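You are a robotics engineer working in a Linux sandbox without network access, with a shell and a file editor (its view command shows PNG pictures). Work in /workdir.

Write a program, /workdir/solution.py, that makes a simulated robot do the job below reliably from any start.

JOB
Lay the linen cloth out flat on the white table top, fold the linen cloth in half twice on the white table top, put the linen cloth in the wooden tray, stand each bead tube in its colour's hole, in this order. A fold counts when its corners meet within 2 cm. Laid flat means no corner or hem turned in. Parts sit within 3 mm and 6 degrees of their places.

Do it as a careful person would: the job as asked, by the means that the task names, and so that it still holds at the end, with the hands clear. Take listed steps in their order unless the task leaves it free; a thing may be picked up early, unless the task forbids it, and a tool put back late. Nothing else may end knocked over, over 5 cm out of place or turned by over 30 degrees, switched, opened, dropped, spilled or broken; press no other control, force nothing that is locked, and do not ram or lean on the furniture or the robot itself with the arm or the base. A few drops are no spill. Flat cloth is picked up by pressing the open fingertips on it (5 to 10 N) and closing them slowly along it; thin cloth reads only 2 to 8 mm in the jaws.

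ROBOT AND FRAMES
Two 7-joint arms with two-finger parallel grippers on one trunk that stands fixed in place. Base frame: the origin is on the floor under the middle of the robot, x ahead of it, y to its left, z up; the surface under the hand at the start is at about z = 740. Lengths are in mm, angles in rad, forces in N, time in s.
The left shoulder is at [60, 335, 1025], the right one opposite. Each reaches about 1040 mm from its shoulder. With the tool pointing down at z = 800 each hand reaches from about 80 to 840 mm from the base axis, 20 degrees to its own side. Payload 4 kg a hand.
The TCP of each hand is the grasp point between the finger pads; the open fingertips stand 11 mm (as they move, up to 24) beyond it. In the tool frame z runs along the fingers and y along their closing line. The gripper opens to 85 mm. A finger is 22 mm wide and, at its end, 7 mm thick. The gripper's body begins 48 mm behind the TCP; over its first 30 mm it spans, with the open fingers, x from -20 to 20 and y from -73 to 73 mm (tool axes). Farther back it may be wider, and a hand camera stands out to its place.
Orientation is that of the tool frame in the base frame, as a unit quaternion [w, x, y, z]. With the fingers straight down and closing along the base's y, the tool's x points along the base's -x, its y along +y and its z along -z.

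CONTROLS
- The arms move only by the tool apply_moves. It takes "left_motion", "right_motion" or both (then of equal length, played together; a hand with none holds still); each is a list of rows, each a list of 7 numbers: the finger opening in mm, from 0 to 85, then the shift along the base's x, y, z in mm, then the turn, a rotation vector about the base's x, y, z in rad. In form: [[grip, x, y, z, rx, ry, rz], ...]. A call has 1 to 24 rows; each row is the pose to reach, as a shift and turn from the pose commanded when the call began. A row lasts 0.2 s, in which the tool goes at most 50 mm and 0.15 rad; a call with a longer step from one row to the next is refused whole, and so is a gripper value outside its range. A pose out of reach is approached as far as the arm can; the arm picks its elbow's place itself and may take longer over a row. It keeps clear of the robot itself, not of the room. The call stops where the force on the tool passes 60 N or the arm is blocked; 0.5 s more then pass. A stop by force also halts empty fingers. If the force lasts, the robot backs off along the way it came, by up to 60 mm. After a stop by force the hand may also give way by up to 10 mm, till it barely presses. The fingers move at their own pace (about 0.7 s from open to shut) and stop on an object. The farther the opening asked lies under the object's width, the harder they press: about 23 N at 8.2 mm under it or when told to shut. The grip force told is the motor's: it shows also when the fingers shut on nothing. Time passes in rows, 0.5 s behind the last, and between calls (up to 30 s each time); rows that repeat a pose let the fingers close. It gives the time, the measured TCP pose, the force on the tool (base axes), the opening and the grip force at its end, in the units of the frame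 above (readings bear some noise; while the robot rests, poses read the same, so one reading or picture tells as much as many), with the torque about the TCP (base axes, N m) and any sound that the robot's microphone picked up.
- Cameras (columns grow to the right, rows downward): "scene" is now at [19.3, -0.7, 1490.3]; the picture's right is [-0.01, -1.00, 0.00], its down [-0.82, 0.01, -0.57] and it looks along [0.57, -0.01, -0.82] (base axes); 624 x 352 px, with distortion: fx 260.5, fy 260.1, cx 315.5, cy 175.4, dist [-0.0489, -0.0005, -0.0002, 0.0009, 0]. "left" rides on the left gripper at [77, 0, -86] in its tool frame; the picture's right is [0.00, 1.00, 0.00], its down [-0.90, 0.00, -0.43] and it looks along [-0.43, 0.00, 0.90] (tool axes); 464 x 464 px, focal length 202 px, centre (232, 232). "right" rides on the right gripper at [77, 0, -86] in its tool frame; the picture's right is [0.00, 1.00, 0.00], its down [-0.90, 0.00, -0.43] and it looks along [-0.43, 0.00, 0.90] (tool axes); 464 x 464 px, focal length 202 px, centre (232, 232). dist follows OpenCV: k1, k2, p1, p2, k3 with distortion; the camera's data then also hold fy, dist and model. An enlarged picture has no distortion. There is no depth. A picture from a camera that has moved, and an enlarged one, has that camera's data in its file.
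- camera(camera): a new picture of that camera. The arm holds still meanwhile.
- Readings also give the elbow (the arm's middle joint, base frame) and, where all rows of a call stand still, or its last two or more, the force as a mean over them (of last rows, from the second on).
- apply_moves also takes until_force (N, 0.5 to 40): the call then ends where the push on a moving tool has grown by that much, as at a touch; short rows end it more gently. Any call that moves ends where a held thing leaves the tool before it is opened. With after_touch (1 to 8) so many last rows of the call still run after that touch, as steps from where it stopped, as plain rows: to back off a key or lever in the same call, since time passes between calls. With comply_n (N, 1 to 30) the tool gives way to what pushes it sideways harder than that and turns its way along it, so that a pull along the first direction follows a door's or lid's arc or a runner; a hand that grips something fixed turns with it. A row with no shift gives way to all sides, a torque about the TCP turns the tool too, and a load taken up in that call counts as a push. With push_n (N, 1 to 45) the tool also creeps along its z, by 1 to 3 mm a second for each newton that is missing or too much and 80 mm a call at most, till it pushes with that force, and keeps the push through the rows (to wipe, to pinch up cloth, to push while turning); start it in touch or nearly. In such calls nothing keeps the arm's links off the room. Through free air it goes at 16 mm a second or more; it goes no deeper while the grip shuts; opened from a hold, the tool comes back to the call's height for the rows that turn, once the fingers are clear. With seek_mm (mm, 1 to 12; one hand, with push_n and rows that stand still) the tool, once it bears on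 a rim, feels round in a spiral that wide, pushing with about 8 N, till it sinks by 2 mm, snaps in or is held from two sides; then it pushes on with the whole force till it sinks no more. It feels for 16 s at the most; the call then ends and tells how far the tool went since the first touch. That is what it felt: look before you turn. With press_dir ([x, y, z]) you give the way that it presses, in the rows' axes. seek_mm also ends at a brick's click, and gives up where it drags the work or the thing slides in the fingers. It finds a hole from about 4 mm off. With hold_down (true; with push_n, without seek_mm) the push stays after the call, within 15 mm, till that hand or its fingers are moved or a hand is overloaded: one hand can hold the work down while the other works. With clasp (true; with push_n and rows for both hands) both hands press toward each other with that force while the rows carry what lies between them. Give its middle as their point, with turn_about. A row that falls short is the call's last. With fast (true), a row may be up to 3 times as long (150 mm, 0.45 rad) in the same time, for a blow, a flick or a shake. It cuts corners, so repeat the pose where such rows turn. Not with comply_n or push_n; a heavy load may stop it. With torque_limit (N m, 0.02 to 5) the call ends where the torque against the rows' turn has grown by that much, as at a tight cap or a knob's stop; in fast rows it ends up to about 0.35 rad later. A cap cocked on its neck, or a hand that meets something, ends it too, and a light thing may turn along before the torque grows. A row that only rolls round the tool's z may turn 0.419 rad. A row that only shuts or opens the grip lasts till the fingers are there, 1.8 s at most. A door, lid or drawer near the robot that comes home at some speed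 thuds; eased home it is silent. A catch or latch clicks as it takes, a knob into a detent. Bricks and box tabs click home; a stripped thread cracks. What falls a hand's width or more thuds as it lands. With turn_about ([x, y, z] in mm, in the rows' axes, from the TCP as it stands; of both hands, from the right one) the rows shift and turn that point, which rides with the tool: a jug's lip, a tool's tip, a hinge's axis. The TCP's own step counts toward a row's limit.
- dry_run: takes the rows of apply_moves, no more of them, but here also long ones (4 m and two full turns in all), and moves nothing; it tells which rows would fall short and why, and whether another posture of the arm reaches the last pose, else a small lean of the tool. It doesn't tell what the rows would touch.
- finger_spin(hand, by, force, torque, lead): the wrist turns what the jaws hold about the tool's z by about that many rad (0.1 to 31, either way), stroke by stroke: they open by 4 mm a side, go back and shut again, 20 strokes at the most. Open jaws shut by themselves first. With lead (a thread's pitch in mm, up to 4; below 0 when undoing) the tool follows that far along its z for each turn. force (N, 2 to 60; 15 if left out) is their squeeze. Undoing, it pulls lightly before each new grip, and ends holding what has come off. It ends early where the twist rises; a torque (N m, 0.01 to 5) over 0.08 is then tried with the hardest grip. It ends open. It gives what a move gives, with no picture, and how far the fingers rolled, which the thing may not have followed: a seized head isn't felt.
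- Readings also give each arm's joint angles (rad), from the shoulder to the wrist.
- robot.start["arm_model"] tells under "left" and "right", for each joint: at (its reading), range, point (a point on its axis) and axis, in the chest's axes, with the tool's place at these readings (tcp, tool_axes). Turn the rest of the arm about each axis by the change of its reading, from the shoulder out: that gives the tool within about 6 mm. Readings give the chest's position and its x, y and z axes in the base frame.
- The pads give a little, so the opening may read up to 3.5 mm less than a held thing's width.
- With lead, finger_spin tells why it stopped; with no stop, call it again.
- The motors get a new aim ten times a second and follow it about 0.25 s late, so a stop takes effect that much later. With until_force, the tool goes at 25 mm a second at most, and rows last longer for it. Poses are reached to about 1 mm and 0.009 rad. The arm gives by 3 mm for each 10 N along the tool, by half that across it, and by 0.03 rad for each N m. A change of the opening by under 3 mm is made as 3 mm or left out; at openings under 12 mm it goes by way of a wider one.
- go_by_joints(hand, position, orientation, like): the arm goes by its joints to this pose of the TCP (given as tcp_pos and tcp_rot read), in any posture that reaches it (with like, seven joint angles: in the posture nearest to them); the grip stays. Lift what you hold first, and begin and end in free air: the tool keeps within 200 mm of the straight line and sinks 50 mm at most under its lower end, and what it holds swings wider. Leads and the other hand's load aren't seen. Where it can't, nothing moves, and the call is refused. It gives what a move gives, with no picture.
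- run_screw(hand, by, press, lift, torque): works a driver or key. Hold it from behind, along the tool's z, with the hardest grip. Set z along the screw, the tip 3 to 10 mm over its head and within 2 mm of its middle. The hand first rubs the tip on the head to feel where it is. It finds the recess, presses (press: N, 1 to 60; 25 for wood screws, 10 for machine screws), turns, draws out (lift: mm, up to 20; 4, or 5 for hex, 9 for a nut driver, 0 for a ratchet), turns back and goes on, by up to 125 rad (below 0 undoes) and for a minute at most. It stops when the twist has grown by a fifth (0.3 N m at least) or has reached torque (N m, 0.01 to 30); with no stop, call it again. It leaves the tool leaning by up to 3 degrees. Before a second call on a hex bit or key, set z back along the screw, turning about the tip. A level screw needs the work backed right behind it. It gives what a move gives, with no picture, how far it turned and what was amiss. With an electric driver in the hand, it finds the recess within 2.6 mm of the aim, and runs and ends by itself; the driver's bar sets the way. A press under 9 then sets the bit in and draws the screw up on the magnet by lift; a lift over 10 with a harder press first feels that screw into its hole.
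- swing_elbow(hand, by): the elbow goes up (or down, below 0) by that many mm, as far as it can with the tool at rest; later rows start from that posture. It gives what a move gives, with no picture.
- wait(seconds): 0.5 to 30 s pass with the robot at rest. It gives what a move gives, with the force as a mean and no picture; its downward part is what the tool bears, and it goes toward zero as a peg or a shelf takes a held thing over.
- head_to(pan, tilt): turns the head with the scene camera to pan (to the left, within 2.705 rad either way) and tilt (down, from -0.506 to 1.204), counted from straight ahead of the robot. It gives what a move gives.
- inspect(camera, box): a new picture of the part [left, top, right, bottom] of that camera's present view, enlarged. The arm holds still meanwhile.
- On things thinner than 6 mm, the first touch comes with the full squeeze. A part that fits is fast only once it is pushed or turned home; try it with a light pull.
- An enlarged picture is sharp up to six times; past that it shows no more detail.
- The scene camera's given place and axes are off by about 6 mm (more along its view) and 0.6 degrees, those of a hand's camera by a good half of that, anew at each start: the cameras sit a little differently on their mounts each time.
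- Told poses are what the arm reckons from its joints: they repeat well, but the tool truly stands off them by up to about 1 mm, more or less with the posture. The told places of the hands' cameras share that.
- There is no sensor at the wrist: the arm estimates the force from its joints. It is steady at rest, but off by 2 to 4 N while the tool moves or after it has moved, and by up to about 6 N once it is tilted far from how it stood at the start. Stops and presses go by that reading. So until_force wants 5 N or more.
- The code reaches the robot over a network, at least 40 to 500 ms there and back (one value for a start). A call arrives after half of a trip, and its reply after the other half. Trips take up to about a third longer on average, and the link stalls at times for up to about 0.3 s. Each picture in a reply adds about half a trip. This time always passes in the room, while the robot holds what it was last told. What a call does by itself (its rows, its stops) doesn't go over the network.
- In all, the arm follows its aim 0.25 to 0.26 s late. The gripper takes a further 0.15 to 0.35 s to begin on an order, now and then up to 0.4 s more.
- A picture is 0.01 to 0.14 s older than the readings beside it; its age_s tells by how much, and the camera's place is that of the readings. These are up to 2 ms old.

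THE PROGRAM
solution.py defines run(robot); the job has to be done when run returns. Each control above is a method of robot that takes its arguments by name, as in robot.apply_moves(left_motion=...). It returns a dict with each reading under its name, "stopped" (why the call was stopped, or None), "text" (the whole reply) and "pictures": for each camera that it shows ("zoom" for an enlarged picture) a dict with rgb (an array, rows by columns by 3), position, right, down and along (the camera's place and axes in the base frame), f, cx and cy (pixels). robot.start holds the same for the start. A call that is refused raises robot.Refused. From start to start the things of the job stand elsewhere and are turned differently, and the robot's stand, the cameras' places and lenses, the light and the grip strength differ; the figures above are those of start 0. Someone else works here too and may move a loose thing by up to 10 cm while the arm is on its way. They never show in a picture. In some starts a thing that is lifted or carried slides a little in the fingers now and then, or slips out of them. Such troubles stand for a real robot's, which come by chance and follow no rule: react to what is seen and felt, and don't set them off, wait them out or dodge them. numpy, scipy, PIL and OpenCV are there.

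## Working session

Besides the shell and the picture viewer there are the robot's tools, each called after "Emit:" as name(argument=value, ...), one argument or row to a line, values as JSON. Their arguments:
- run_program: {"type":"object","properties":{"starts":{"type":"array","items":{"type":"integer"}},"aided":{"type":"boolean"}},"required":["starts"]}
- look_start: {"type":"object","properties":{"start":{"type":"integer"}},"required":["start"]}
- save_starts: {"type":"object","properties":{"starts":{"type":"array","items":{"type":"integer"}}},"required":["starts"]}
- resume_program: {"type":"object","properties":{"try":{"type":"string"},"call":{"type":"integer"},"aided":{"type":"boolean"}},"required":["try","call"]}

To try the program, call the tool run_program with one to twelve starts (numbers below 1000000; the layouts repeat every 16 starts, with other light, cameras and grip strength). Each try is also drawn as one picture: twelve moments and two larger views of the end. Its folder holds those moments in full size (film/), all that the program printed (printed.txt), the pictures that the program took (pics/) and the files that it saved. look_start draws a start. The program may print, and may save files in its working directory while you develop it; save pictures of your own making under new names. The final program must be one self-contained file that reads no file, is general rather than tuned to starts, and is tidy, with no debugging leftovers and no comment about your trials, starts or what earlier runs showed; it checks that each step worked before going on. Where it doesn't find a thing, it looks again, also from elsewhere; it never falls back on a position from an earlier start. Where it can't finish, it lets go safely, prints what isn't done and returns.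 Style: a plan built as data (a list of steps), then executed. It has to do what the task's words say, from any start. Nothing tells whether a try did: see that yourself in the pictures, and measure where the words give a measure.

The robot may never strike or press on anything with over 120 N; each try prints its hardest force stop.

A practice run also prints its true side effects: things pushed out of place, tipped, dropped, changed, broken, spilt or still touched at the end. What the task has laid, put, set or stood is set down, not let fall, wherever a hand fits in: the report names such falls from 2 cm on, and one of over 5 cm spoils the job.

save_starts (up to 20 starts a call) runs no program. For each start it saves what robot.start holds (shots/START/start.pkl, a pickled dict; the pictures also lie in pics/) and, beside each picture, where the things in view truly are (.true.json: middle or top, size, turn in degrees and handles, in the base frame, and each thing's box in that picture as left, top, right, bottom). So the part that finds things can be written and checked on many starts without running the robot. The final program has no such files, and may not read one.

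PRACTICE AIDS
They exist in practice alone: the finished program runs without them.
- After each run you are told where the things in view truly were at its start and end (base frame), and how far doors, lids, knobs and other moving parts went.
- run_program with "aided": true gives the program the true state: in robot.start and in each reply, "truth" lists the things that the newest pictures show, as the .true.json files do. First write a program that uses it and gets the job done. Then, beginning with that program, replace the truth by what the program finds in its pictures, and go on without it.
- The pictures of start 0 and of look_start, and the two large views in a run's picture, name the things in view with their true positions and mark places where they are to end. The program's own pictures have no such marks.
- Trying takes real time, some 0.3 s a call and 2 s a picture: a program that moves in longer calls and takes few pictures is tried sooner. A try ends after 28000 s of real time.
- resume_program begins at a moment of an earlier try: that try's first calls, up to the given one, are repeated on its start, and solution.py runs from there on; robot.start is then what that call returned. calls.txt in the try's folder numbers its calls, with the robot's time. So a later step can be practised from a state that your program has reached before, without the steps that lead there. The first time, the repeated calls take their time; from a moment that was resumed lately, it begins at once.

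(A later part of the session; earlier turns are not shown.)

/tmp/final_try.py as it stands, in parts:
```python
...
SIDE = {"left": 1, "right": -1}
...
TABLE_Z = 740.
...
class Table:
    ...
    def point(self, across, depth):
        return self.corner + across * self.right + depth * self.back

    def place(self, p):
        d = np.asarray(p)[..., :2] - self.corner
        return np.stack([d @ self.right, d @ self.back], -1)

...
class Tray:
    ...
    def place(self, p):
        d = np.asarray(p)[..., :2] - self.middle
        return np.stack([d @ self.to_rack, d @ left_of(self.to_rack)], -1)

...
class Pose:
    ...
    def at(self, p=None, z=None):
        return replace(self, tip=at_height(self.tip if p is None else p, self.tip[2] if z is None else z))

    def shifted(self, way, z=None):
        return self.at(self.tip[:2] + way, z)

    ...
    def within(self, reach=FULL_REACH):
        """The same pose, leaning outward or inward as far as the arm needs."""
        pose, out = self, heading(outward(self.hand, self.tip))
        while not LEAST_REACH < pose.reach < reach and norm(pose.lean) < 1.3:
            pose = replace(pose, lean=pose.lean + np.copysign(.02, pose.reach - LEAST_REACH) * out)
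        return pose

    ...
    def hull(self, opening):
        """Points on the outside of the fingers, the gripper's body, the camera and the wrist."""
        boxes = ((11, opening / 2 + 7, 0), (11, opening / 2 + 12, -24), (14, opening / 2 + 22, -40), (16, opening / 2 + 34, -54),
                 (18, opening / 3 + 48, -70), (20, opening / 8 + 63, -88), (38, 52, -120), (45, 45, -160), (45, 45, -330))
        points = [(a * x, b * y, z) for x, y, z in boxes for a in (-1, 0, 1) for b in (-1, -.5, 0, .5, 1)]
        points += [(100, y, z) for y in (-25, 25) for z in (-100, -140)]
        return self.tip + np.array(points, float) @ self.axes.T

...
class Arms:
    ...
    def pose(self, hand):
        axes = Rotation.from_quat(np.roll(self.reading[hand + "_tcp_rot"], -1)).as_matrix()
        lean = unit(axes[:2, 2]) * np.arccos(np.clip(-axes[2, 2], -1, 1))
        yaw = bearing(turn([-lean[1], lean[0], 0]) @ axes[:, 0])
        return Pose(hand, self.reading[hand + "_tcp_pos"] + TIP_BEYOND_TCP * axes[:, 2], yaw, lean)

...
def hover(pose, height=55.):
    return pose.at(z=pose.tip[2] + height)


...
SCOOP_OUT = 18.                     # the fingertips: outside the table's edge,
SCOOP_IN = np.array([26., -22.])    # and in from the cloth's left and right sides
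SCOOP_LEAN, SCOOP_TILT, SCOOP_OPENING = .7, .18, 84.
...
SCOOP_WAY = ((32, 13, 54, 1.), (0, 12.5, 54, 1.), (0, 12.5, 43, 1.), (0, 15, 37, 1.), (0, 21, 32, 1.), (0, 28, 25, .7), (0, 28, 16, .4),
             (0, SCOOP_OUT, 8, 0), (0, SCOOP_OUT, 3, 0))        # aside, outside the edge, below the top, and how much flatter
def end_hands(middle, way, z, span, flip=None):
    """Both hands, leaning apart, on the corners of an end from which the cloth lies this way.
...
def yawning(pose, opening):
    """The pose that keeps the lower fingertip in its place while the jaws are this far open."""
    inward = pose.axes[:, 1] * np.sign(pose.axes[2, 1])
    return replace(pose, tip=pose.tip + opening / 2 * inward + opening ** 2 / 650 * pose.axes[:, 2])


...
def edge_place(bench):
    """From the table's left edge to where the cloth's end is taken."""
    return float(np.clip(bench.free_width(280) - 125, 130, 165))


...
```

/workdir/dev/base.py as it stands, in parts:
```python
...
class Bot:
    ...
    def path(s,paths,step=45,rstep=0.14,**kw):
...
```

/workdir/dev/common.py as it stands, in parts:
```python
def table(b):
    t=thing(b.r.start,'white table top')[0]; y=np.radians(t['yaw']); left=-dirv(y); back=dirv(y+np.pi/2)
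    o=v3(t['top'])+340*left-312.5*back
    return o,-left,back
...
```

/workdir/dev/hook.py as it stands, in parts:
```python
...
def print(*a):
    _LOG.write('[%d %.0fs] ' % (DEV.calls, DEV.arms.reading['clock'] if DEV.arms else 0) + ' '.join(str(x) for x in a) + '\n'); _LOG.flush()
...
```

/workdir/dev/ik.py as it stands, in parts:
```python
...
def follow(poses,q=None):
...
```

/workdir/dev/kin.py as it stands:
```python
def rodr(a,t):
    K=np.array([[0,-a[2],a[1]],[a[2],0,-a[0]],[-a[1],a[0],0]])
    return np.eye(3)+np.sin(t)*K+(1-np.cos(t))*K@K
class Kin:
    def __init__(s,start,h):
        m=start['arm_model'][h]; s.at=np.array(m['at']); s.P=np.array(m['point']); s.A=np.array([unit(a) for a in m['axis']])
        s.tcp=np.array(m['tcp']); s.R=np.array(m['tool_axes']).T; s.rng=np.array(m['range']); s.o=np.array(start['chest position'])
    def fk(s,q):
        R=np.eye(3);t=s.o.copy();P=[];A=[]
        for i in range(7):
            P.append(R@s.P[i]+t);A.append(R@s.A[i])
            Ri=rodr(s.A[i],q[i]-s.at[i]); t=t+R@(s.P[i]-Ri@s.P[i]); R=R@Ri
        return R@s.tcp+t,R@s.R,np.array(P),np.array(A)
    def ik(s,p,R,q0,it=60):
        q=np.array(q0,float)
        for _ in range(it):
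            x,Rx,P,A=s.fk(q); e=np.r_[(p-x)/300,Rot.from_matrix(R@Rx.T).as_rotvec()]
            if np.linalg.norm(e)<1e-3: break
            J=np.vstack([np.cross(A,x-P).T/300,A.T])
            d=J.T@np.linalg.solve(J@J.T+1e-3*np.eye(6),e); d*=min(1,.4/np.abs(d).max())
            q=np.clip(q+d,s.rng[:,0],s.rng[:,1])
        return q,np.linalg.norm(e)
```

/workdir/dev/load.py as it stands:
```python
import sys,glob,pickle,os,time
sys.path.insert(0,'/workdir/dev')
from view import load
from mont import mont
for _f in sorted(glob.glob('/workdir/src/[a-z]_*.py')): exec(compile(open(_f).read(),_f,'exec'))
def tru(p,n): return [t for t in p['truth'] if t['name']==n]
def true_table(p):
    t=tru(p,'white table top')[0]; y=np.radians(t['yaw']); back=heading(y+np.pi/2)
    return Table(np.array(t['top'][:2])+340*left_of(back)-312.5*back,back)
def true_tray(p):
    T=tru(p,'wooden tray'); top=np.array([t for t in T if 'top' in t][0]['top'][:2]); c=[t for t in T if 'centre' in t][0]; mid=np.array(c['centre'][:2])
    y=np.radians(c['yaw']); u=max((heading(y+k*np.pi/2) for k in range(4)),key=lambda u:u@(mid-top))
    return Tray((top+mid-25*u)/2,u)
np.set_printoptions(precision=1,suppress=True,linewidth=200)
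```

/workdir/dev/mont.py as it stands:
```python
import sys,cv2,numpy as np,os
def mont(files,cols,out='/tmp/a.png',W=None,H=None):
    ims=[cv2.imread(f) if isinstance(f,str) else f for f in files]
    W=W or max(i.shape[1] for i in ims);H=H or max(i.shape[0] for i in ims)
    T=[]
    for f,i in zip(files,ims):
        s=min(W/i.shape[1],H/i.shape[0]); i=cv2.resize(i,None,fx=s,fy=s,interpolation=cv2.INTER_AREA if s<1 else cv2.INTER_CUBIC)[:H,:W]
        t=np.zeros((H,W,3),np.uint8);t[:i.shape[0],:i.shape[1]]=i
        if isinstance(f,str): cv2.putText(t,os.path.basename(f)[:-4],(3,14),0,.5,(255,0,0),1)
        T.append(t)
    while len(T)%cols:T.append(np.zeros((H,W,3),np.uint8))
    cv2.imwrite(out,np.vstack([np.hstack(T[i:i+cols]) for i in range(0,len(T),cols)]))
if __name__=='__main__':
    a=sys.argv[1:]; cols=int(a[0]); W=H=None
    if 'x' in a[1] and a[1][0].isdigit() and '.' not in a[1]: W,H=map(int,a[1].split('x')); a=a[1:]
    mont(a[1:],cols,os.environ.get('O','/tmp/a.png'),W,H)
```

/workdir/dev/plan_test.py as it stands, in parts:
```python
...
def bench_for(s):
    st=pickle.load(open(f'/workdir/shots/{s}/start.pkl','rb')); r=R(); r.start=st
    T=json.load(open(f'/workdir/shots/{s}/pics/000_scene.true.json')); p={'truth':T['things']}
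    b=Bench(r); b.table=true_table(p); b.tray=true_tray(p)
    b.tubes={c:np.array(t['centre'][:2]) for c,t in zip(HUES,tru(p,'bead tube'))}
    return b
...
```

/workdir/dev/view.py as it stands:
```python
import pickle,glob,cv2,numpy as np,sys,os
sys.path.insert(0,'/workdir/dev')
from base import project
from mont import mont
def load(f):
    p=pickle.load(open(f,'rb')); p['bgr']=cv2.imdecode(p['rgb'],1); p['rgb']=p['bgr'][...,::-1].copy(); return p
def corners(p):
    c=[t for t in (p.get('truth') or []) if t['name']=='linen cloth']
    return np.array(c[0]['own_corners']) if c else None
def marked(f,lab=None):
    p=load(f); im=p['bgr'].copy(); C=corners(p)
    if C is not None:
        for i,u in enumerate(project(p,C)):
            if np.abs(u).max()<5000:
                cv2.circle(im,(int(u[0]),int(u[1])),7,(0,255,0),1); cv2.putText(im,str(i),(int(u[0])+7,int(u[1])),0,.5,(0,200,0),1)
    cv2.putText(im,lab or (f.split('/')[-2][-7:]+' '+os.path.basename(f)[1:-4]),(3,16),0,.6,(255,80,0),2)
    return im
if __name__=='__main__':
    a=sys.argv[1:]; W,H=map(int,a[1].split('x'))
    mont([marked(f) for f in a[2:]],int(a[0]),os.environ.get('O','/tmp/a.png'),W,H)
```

```bash
cd /workdir; for s in 66 78; do echo == $s; grep -A14 -m1 'STEP fold the cloth in half again' runs/073_start$s/log.txt | cut -c1-260; done; echo; grep -A22 'STEP put' runs/073_start75/log.txt | grep -v STATE | cut -c1-240 | head -40; grep -A12 -m1 'STEP stand the green' runs/073_start70/log.txt | cut -c1-200
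```

```text
== 66
[108 267s] STEP fold the cloth in half again
[108 267s]   frame [277.3 138.8 284.6 138.3] fill 0.98 split 0 {'21': 8, '30': 7}
[108 267s]   end [[21.0, 181.0], [26.0, 43.0], [303.0, 40.0], [305.0, 179.0]] [[301, 47, 1], [25, 52, 2], [28, 45, 5], [298, 42, 6]]
[108 267s]   slide 1.56 [163.7 110.8] [165.  108.5]
[116 293s] STATE area 0.46 open 0.49  [[227, 247, 2], [221, -14, -24], [227, -19, -19], [232, 245, 6]]
[116 293s]   frame [259.4 138.7 256.9 138.2] fill 0.98 split 0 {'21': 9, '30': 6}
[116 293s]   end [[90.0, -35.0], [229.0, -30.0], [233.0, 247.0], [95.0, 250.0]] [[227, 247, 2], [221, -14, -24], [227, -19, -19], [232, 245, 6]]
[118 302s] SHORT ['left hand out of reach, approached as far as the arm can: row 3 (row 3: joint 6 at its end (1 is at the shoulder); short by 40.0 mm and 0.122 rad)']
[118 302s] Could not fold the cloth in half again: the left hand fell short of its aim.
[121 313s] STEP fold the cloth in half again
[124 317s] STATE area 0.46 open 0.49  [[227, 247, 2], [221, -14, -24], [227, -19, -19], [232, 245, 6]]
[124 317s]   frame [259.5 138.9 256.9 138.2] fill 0.98 split 0 {'21': 9, '30': 6}
[124 317s]   end [[90.0, -26.0], [228.0, -29.0], [233.0, 247.0], [94.0, 250.0]] [[227, 247, 2], [221, -14, -24], [227, -19, -19], [232, 245, 6]]
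[126 325s] SHORT ['left hand out of reach, approached as far as the arm can: row 3 (row 3: joint 6 at its end (1 is at the shoulder); short by 31.0 mm and 0.122 rad)']
[126 325s] Could not fold the cloth in half again: the left hand fell short of its aim.
== 78
[139 335s] STEP fold the cloth in half again
[139 335s]   frame [280.8 137.9 279.9 139.4] fill 0.98 split 0 {'10': 9, '32': 4}
[139 335s]   end [[15.0, 182.0], [16.0, 43.0], [296.0, 42.0], [295.0, 180.0]] [[293, 43, 10], [292, 45, 1], [16, 51, 1], [19, 49, 1]]
[139 335s]   slide 1.56 [155.4 111.8] [165.  108.2]
[147 358s] STATE area 0.48 open 0.51  [[235, 248, 10], [233, 246, 1], [226, -10, -26], [229, -18, -16]]
[147 358s]   frame [276.  137.8 263.4 139.9] fill 0.98 split 0 {'10': 9, '32': 13}
[147 358s]   end [[93.0, -30.0], [232.0, -30.0], [235.0, 251.0], [97.0, 250.0]] [[235, 248, 10], [233, 246, 1], [226, -10, -26], [229, -18, -16]]
[152 376s] STOPPED stopped in row 12 (left hand): the force on the tool passed its limit at 60 N (the readings are from after the stop); the commanded pose is now the measured one
[152 376s] Could not fold the cloth in half again: a move was stopped: stopped in row 12 (left hand): the force on the tool passed its limit at 60 N (the readings are from after the stop); the commanded pose is now the measured one.
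[160 406s] STEP fold the cloth in half again
[163 411s] STATE area 0.27 open 0.27  [[219, 203, 13], [111, 204, 1], [156, 405, 10], [158, 412, 21]]
[163 411s]   frame [188.   94.3 252.6 129. ] fill 0.89 split 23 {'32': 13}
[163 411s] Could not fold the cloth in half again: the fold is not trim.
[164 414s] STEP lay the cloth flat
[167 418s] STATE area 0.27 open 0.27  [[219, 203, 13], [111, 204, 1], [156, 405, 10], [158, 412, 21]]

[131 356s] STEP put the cloth in the tray
[131 356s]   frame [150.3 143.6 143.2 142.3] fill 0.95 split 23 {'10': 20, '20': 20, '21': 8, '30': 3, '31': 20, '32': 22}
[131 356s]   end [[234.0, 100.0], [248.0, 242.0], [98.0, 255.0], [91.0, 111.0]] [[235, 234, 2], [239, 232, 21], [235, 239, 21], [235, 231, 1]]
[131 356s]   slide -1.49 [167.7 177.1] [165.   41.4]
[139 384s]   frame [154.7 148.  138.1 136.3] fill 0.95 split 32 {'10': 29, '20': 31, '21': 17, '30': 3, '31': 29, '32': 32}
[139 384s] Could not put the cloth in the tray: the fold is not trim.
[140 388s] STEP lay the cloth flat
[143 393s]   ACT kite l c2@6 a90 l0.81 lean0.0 L0
[148 408s] pinched [('left', 2.0)]
[158 432s]   choice 0.18 best [0.01, 0.1, 0.16]
[158 432s]   ACT away l c2@4 a50 l0.87 lean0.1 r c3@25 a94 l0.22 lean0.2 L200
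[164 448s] pinched [('left', 2.6), ('right', 3.3)]
[166 454s] span 123 [2.3, 2.6]
[175 478s]   choice 0.14 best [0.02, 0.06, 0.1]
[175 478s]   ACT away l c3@12 a70 l0.14 lean0.0 r c0@1 a88 l0.67 lean0.0 L237
[181 494s] pinched [('left', 3.6), ('right', 2.0)]
[184 504s] span 182 [3.6, 2.0]
[190 524s] POSTURE left [-1.0, 0.574, -1.134, 1.489, 0.522, 1.405, -0.148]
--
[367 983s] STEP put the cloth in the tray
[367 983s]   frame [145.1 133.  140.1 129.9] fill 0.96 split 0 {'10': 13, '20': 15, '21': 10, '30': 18, '31': 10, '32': 4}
[367 983s]   end [[235.0, 108.0], [245.0, 237.0], [101.0, 251.0], [95.0, 118.0]] [[242, 225, 11], [234, 235, 11], [235, 233, 1], [231, 235, 1]]
[367 983s]   slide -1.51 [169.3 178.6] [165.   39.3]
[375 1012s]   frame [147.9 135.4 135.9 130.2] fill 0.94 split 18 {'10': 13, '20': 23, '21': 15, '30': 23, '31': 14, '32': 1}
[375 1012s]   end [[100.0, -35.0], [230.0, -33.0], [231.0, 115.0], [96.0, 106.0]] [[219, -30, -3], [228, -21, -3], [226, -12, -15], [227, -12, -14]]
[379 1028s] STOPPED stopped in row 11 (left hand): the force on the tool passed its limit at 60 N (the readings are from after the stop); the commanded pose is now the measured one
[379 1028s] Could not put the cloth in the tray: a move was stopped: stopped in row 11 (left hand): the force on the tool passed its limit at 60 N (the readings are from after the stop); the commanded pose is now the measured one.
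[386 1052s] STEP put the cloth in the tray
[389 1058s]   frame [239.7 136.7 281.6 134.8] fill 0.97 split 33 {'10': 7, '32': 32}
[389 1058s] Could not put the cloth in the tray: the fold is not trim.
[390 1062s] STEP lay the cloth flat
[394 1066s]   choice 0.80 best [0.23, 0.55, 0.92]
[394 1066s]   ACT away l c2@1 a41 l0.56 lean0.0 r c1@1 a89 l0.95 lean0.8 L267
[400 1084s] pinched [('left', 3.6), ('right', 3.3)]
[402 1091s] span 190 [3.3, 3.3]
[411 1116s]   choice 0.24 best [0.07, 0.27, 0.38]
[411 1116s]   ACT toward l c3@72 a94 l0.14 lean0.0 r c1@112 a93 l0.95 lean0.0 L275
[417 1132s] pinched [('left', 2.0), ('right', 2.6)]
[419 1137s] span 208 [2.0, 2.6]
[428 1159s]   choice 0.56 best [0.21, 0.5, 0.54]
[174 418s] STEP stand the green tube in its hole
[178 427s] cap green (array([-0.7,  0.4]), 12.1)
[184 439s] ring [-0.6  0.5]
[186 442s] down [ 0.2 -0.4 19.1]
[187 461s] seek [ 1.5  6.8 -0.9]
[190 463s] cap green (array([2.9, 9.1]), 13.34)
[190 463s] Could not stand the green tube in its hole: the green tube does not sit in its hole.
[191 467s] STEP stand the green tube in its hole
[194 472s] cap green (array([2.4, 1.6]), 14.71)
[196 474s] cap green (array([-11.7,  -0.2]), 12.9)
[196 474s] Could not stand the green tube in its hole: the green tube does not stand where it was seen.
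[197 478s] STEP stand the green tube in its hole
[200 484s] cap green (array([2.6, 1.5]), 14.49)
```

```bash
cd /workdir; sed -n '150,154p' runs/073_start78/calls.txt | cut -c1-200; ls runs/073_start78/d14[5-9]* runs/073_start78/d15* runs/073_start75/d37* runs/073_start70/d18* runs/073_start70/d19*; python3 dev/view.py 3 500x500 runs/073_start78/d151* runs/073_start75/d378* runs/073_start70/d184* runs/073_start70/d190* runs/073_start70/d194* runs/073_start70/d192*; head -c 600 runs/073_start78/calls.txt; cat dev/ik.py
```

```text
150 371.4 s apply_moves
151 373.6 s apply_moves
152 376.4 s apply_moves
153 382.1 s apply_moves
154 386.4 s apply_moves
runs/073_start70/d184_bring_over_hole.pkl
runs/073_start70/d190_see_cap.pkl
runs/073_start70/d192_look_over.pkl
runs/073_start70/d194_see_cap.pkl
runs/073_start70/d196_see_cap.pkl
runs/073_start70/d198_look_over.pkl
runs/073_start75/d373_look_over.pkl
runs/073_start75/d375_look_at_cloth.pkl
runs/073_start78/d145_look_over.pkl
runs/073_start78/d147_look_at_cloth.pkl
1 6.7 s go_by_joints
2 15.4 s go_by_joints
3 15.5 s camera
4 16.6 s inspect
5 21.4 s apply_moves
6 21.5 s inspect
7 25.2 s apply_moves
8 25.4 s inspect
9 29.0 s apply_moves
10 29.1 s inspect
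11 32.4 s apply_moves
12 32.5 s inspect
13 35.7 s apply_moves
14 35.8 s inspect
15 37.0 s inspect
16 37.4 s inspect
17 43.5 s apply_moves
18 43.7 s inspect
19 47.2 s apply_moves
20 47.4 s inspect
21 51.1 s apply_moves
22 51.3 s inspect
23 55.1 s apply_moves
24 55.2 s camera
25 58.1 s apply_moves
26 58.2 s inspect
27 62.3 s apply_moves
28 62.4 s inspect
29 67.9 s apply_moves
30 68.1 s inspect
31 69.8 s applimport sys; sys.path.insert(0,'/workdir/dev')
from plan_test import *
Rot=Rotation
exec(open('/workdir/dev/kin.py').read())
ST=pickle.load(open('/workdir/shots/0/start.pkl','rb')); K={h:Kin(ST,h) for h in HANDS}
def follow(poses,q=None):
    k=K[poses[0].hand]; q=np.array(ELBOW_UP) if q is None else q; worst=0; out=[]
    cur=park_pose(poses[0].hand); q,e=k.ik(cur.tcp,cur.axes,q)
    for P in poses:
        for (b,) in poses_between([cur],[P],45,.14):
            q,e=k.ik(b.tcp,b.axes,q); worst=max(worst,e)
        cur=P; out.append((round(e,3),q.round(1).tolist(),k.fk(q)[2][3].round().tolist()))
    return outls: cannot access 'runs/073_start78/d15*': No such file or directory
Traceback (most recent call last):
  File "/workdir/dev/view.py", line 20, in <module>
    mont([marked(f) for f in a[2:]],int(a[0]),os.environ.get('O','/tmp/a.png'),W,H)
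          ~~~~~~^^^
  File "/workdir/dev/view.py", line 11, in marked
    p=load(f); im=p['bgr'].copy(); C=corners(p)
  File "/workdir/dev/view.py", line 6, in load
    p=pickle.load(open(f,'rb')); p['bgr']=cv2.imdecode(p['rgb'],1); p['rgb']=p['bgr'][...,::-1].copy(); return p
                  ~~~~^^^^^^^^
FileNotFoundError: [Errno 2] No such file or directory: 'runs/073_start78/d151*'
```

View /tmp/a.png

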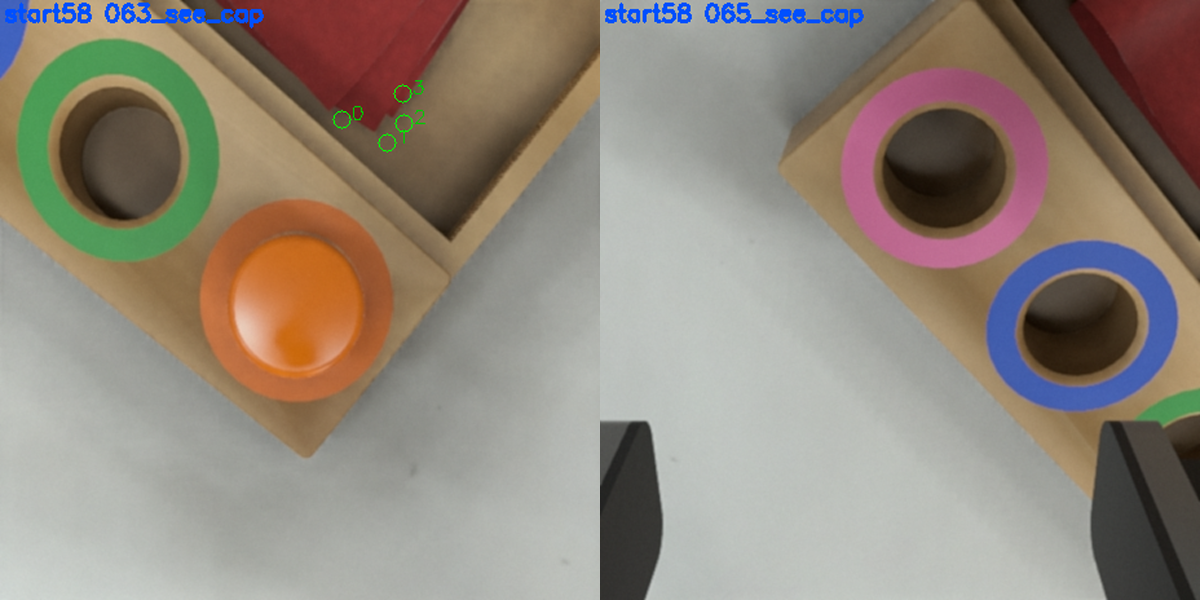

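```bash
cd /workdir; python3 dev/view.py 3 500x500 runs/073_start78/d147* runs/073_start75/d375* runs/073_start70/d184* runs/073_start70/d190* runs/073_start70/d194* runs/073_start70/d192*; sed -n '146,154p' runs/073_start78/calls.txt;  sed -n '374,381p' runs/073_start75/calls.txt; cat dev/plan_test.py | head -40; cat dev/kin.py
```

```text
146 357.7 s apply_moves
147 357.8 s inspect
148 364.3 s apply_moves
149 367.3 s apply_moves
150 371.4 s apply_moves
151 373.6 s apply_moves
152 376.4 s apply_moves
153 382.1 s apply_moves
154 386.4 s apply_moves
374 1011.9 s apply_moves
375 1012.4 s inspect
376 1018.6 s apply_moves
377 1023.1 s apply_moves
378 1025.5 s apply_moves
379 1028.5 s apply_moves
380 1030.0 s apply_moves
381 1034.1 s apply_moves
import sys; sys.path.insert(0,'/workdir/dev')
from load import *
import load as L, json
L.dists=lambda:''
class R:
    class Refused(Exception): pass
def bench_for(s):
    st=pickle.load(open(f'/workdir/shots/{s}/start.pkl','rb')); r=R(); r.start=st
    T=json.load(open(f'/workdir/shots/{s}/pics/000_scene.true.json')); p={'truth':T['things']}
    b=Bench(r); b.table=true_table(p); b.tray=true_tray(p)
    b.tubes={c:np.array(t['centre'][:2]) for c,t in zip(HUES,tru(p,'bead tube'))}
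    return b
def rect(b,t,s,w,d,a=0):
    return np.array([b.table.point(t,s)+turned(i*w/2*b.table.right+j*d/2*b.table.back,a) for i,j in((-1,-1),(1,-1),(1,1),(-1,1))])
class NoView:
    def sample(s,p): return np.ones(p.shape)
def cloth_of(C):
    pts=np.vstack([np.linspace(C[k],C[(k+1)%4],int(norm(C[k]-C[(k+1)%4])),endpoint=False) for k in range(4)]); return Cloth(pts,NoView())
if __name__=='__main__':
  for s in range(16):
    b=bench_for(s); t0=time.time()
    for c,t in list(b.tubes.items()):
        if b.table.place(t)[0]<b.lane()+188: del b.tubes[c]; b.tubes[c]=free_spot(b,t); print(' moved',b.table.place(t),b.table.place(b.tubes[c]))
    c=cloth_of(rect(b,b.lane(),175,277,277)); P=first_ridge(b,c)
    out=[s,'free',b.free_width(),'lane',b.lane(),c.flaw(),c.is_open(248),P and ['%.2f tw%.2f'%(norm(p.lean),p.twist) for p in P]]
    C=rect(b,b.lane(),130,277,138); P=second_ridge(b,C); b.to_fold=b.table.back
    if P is None:
        got=[]; L.wipe=lambda b,*st,**k: got.append(st)
        turn_doubled(b,C,0.); out+=[[('%.2f'%norm(p.lean),'%.1f'%p.twist) for p in got[0][0]+got[0][-1]]]
    else: out+=[[round(norm(p.lean),2) for p in P]]
    pose,f,way=choose_carry(b,rect(b,180,130,138,138)); st=tray_stations(b.tray,pose,f,way)
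    out+=['carry',pose.hand,'%.2f'%norm(pose.lean),'tw %.1f %.1f'%(pose.twist,st[-1].twist),'reach',round(max(x.reach for x in st)),round(way@b.tray.to_rack),'%.1fs'%(time.time()-t0)]
    print(*out)
  b=bench_for(4); C=rect(b,120,175,250,260,.2); print(b.table.place(C),b.table.place(square_for(b,C)))
def rodr(a,t):
    K=np.array([[0,-a[2],a[1]],[a[2],0,-a[0]],[-a[1],a[0],0]])
    return np.eye(3)+np.sin(t)*K+(1-np.cos(t))*K@K
class Kin:
    def __init__(s,start,h):
        m=start['arm_model'][h]; s.at=np.array(m['at']); s.P=np.array(m['point']); s.A=np.array([unit(a) for a in m['axis']])
        s.tcp=np.array(m['tcp']); s.R=np.array(m['tool_axes']).T; s.rng=np.array(m['range']); s.o=np.array(start['chest position'])
    def fk(s,q):
        R=np.eye(3);t=s.o.copy();P=[];A=[]
        for i in range(7):
            P.append(R@s.P[i]+t);A.append(R@s.A[i])
            Ri=rodr(s.A[i],q[i]-s.at[i]); t=t+R@(s.P[i]-Ri@s.P[i]); R=R@Ri
        return R@s.tcp+t,R@s.R,np.array(P),np.array(A)
    def ik(s,p,R,q0,it=60):
        q=np.array(q0,float)
        for _ in range(it):
            x,Rx,P,A=s.fk(q); e=np.r_[(p-x)/300,Rot.from_matrix(R@Rx.T).as_rotvec()]
            if np.linalg.norm(e)<1e-3: break
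            J=np.vstack([np.cross(A,x-P).T/300,A.T])
            d=J.T@np.linalg.solve(J@J.T+1e-3*np.eye(6),e); d*=min(1,.4/np.abs(d).max())
            q=np.clip(q+d,s.rng[:,0],s.rng[:,1])
        return q,np.linalg.norm(e)
```

View /tmp/a.png

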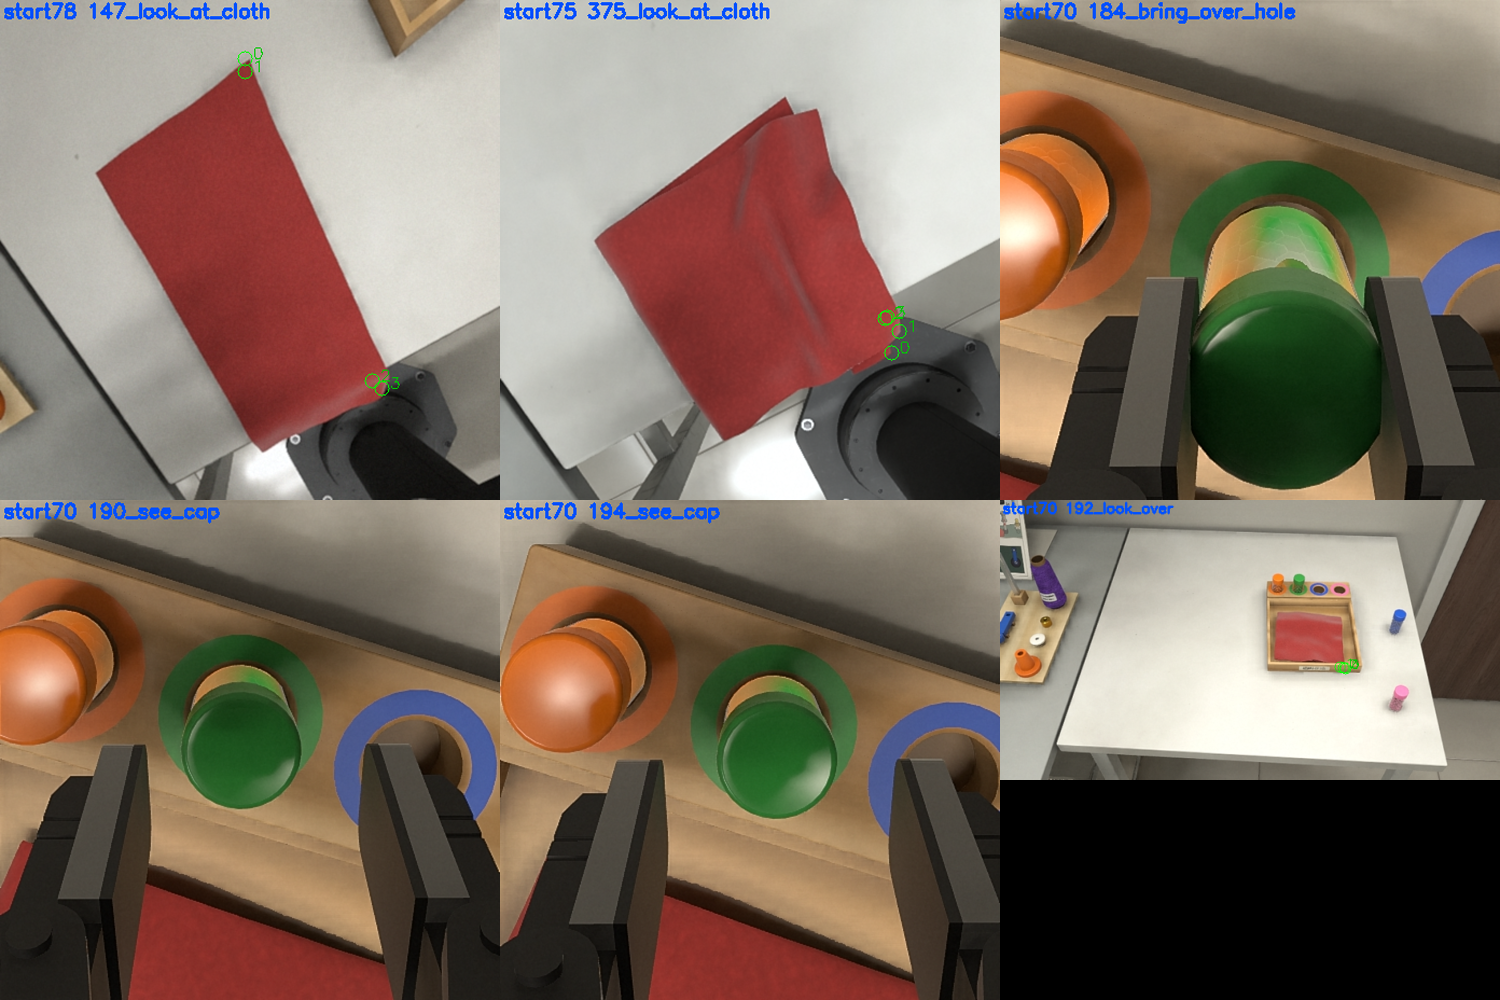

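```bash
cd /workdir; cat > /tmp/t40.py <<'E'
import sys; sys.path.insert(0,'/workdir/dev')
from ik import *
np.set_printoptions(precision=2,suppress=True,linewidth=200)
print(K['left'].rng)
for s in range(16):
    b=bench_for(s); table=b.table; e=edge_place(b)
    tips=np.array([e-69,e+69])+SCOOP_IN
    for flip in (0.,None):
        poses=end_hands(table.point(tips.mean(),-SCOOP_OUT),table.back,TABLE_Z-3,np.ptp(tips),flip)
        ways=[[yawning(replace(pose, lean=pose.lean + flatter * (.15 * SIDE[pose.hand] * table.right - .07 * table.back))
                     .shifted((SCOOP_OUT - out) * table.back - aside * SIDE[pose.hand] * table.right, TABLE_Z - below), SCOOP_OPENING)
             for aside, out, below, flatter in SCOOP_WAY] for pose in poses]
        out=[]
        for p,w in zip(poses,ways):
            f=follow([hover(w[0],110).at(z=1000).within(),hover(w[0],110),*w])
            H=np.vstack([q.hull(84) for q in w]); pl=table.place(H); m=(H[:,2]<TABLE_Z)&(H[:,2]>TABLE_Z-40)
            out.append('%s lean(b,r) %.2f %.2f reach %d-%d err %.3f q6 %.2f q4 %.2f gap %.1f'%(p.hand[0],p.lean@table.back,p.lean@table.right,min(q.reach for q in w),max(q.reach for q in w),max(x[0] for x in f[1:]),max(abs(x[1][5]) for x in f[1:]),max(x[1][3] for x in f[1:]),-pl[m,1].max()))
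        if flip==0: print(s,table.corner.round(),*out)
E
python3 /tmp/t40.py
```

```text
[[-3.05  3.05]
 [-2.2   2.2 ]
 [-3.05  3.05]
 [ 0.03  2.53]
 [-3.05  3.05]
 [-2.04  2.04]
 [-3.05  3.05]]
0 [723. 426.] l lean(b,r) 0.18 0.70 reach 673-755 err 0.447 q6 2.00 q4 0.80 gap -1.3 r lean(b,r) 0.18 -0.70 reach 569-637 err 0.001 q6 0.50 q4 1.50 gap -1.3
1 [360. 363.] l lean(b,r) 0.16 0.69 reach 245-314 err 0.001 q6 0.80 q4 2.50 gap -2.4 r lean(b,r) 0.18 -0.70 reach 361-385 err 0.001 q6 0.60 q4 2.20 gap -1.3
2 [723. 497.] l lean(b,r) 0.24 0.62 reach 666-750 err 0.325 q6 2.00 q4 0.90 gap 1.1 r lean(b,r) 0.18 -0.70 reach 629-698 err 0.001 q6 0.70 q4 1.20 gap -1.3
3 [410. 313.] l lean(b,r) 0.18 0.70 reach 279-335 err 0.001 q6 0.80 q4 2.40 gap -1.3 r lean(b,r) 0.18 -0.70 reach 371-389 err 0.001 q6 0.50 q4 2.10 gap -1.3
4 [360. 363.] l lean(b,r) 0.16 0.69 reach 245-314 err 0.001 q6 0.80 q4 2.50 gap -2.4 r lean(b,r) 0.18 -0.70 reach 361-385 err 0.001 q6 0.60 q4 2.20 gap -1.3
5 [723. 426.] l lean(b,r) 0.18 0.70 reach 673-755 err 0.447 q6 2.00 q4 0.80 gap -1.3 r lean(b,r) 0.18 -0.70 reach 569-637 err 0.001 q6 0.50 q4 1.50 gap -1.3
6 [410. 363.] l lean(b,r) 0.18 0.70 reach 287-352 err 0.001 q6 0.90 q4 2.40 gap -1.3 r lean(b,r) 0.18 -0.70 reach 398-418 err 0.001 q6 0.40 q4 2.10 gap -1.3
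7 [360. 363.] l lean(b,r) 0.16 0.69 reach 245-314 err 0.001 q6 0.80 q4 2.50 gap -2.4 r lean(b,r) 0.18 -0.70 reach 361-385 err 0.001 q6 0.60 q4 2.20 gap -1.3
8 [410. 413.] l lean(b,r) 0.18 0.70 reach 305-377 err 0.001 q6 0.90 q4 2.30 gap -1.3 r lean(b,r) 0.18 -0.70 reach 430-455 err 0.001 q6 0.40 q4 1.90 gap -1.3
9 [460. 363.] l lean(b,r) 0.18 0.70 reach 336-396 err 0.001 q6 0.90 q4 2.20 gap -1.3 r lean(b,r) 0.18 -0.70 reach 437-456 err 0.001 q6 0.30 q4 1.90 gap -1.3
10 [360. 363.] l lean(b,r) 0.16 0.69 reach 245-314 err 0.001 q6 0.80 q4 2.50 gap -2.4 r lean(b,r) 0.18 -0.70 reach 361-385 err 0.001 q6 0.60 q4 2.20 gap -1.3
11 [360. 313.] l lean(b,r) 0.09 0.65 reach 254-307 err 0.001 q6 0.70 q4 2.50 gap -6.3 r lean(b,r) 0.18 -0.70 reach 331-351 err 0.001 q6 0.60 q4 2.30 gap -1.3
12 [360. 263.] l lean(b,r) 0.06 0.62 reach 263-301 err 0.001 q6 0.60 q4 2.50 gap -7.8 r lean(b,r) 0.18 -0.70 reach 301-322 err 0.001 q6 0.70 q4 2.40 gap -1.3
13 [723. 497.] l lean(b,r) 0.24 0.62 reach 666-750 err 0.325 q6 2.00 q4 0.90 gap 1.1 r lean(b,r) 0.18 -0.70 reach 629-698 err 0.001 q6 0.70 q4 1.20 gap -1.3
14 [360. 263.] l lean(b,r) 0.06 0.62 reach 263-301 err 0.001 q6 0.60 q4 2.50 gap -7.8 r lean(b,r) 0.18 -0.70 reach 301-322 err 0.001 q6 0.70 q4 2.40 gap -1.3
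15 [410. 413.] l lean(b,r) 0.18 0.70 reach 305-377 err 0.001 q6 0.90 q4 2.30 gap -1.3 r lean(b,r) 0.18 -0.70 reach 430-455 err 0.001 q6 0.40 q4 1.90 gap -1.3
```

```bash
cd /workdir; python3 dev/view.py 7 280x280 $(ls runs/073_start64/d*look_at_cloth.pkl | sed -n '2,22p') $(ls runs/073_start67/d*look_at_cloth.pkl | sed -n '5,25p')
```

```text
(no output)
```

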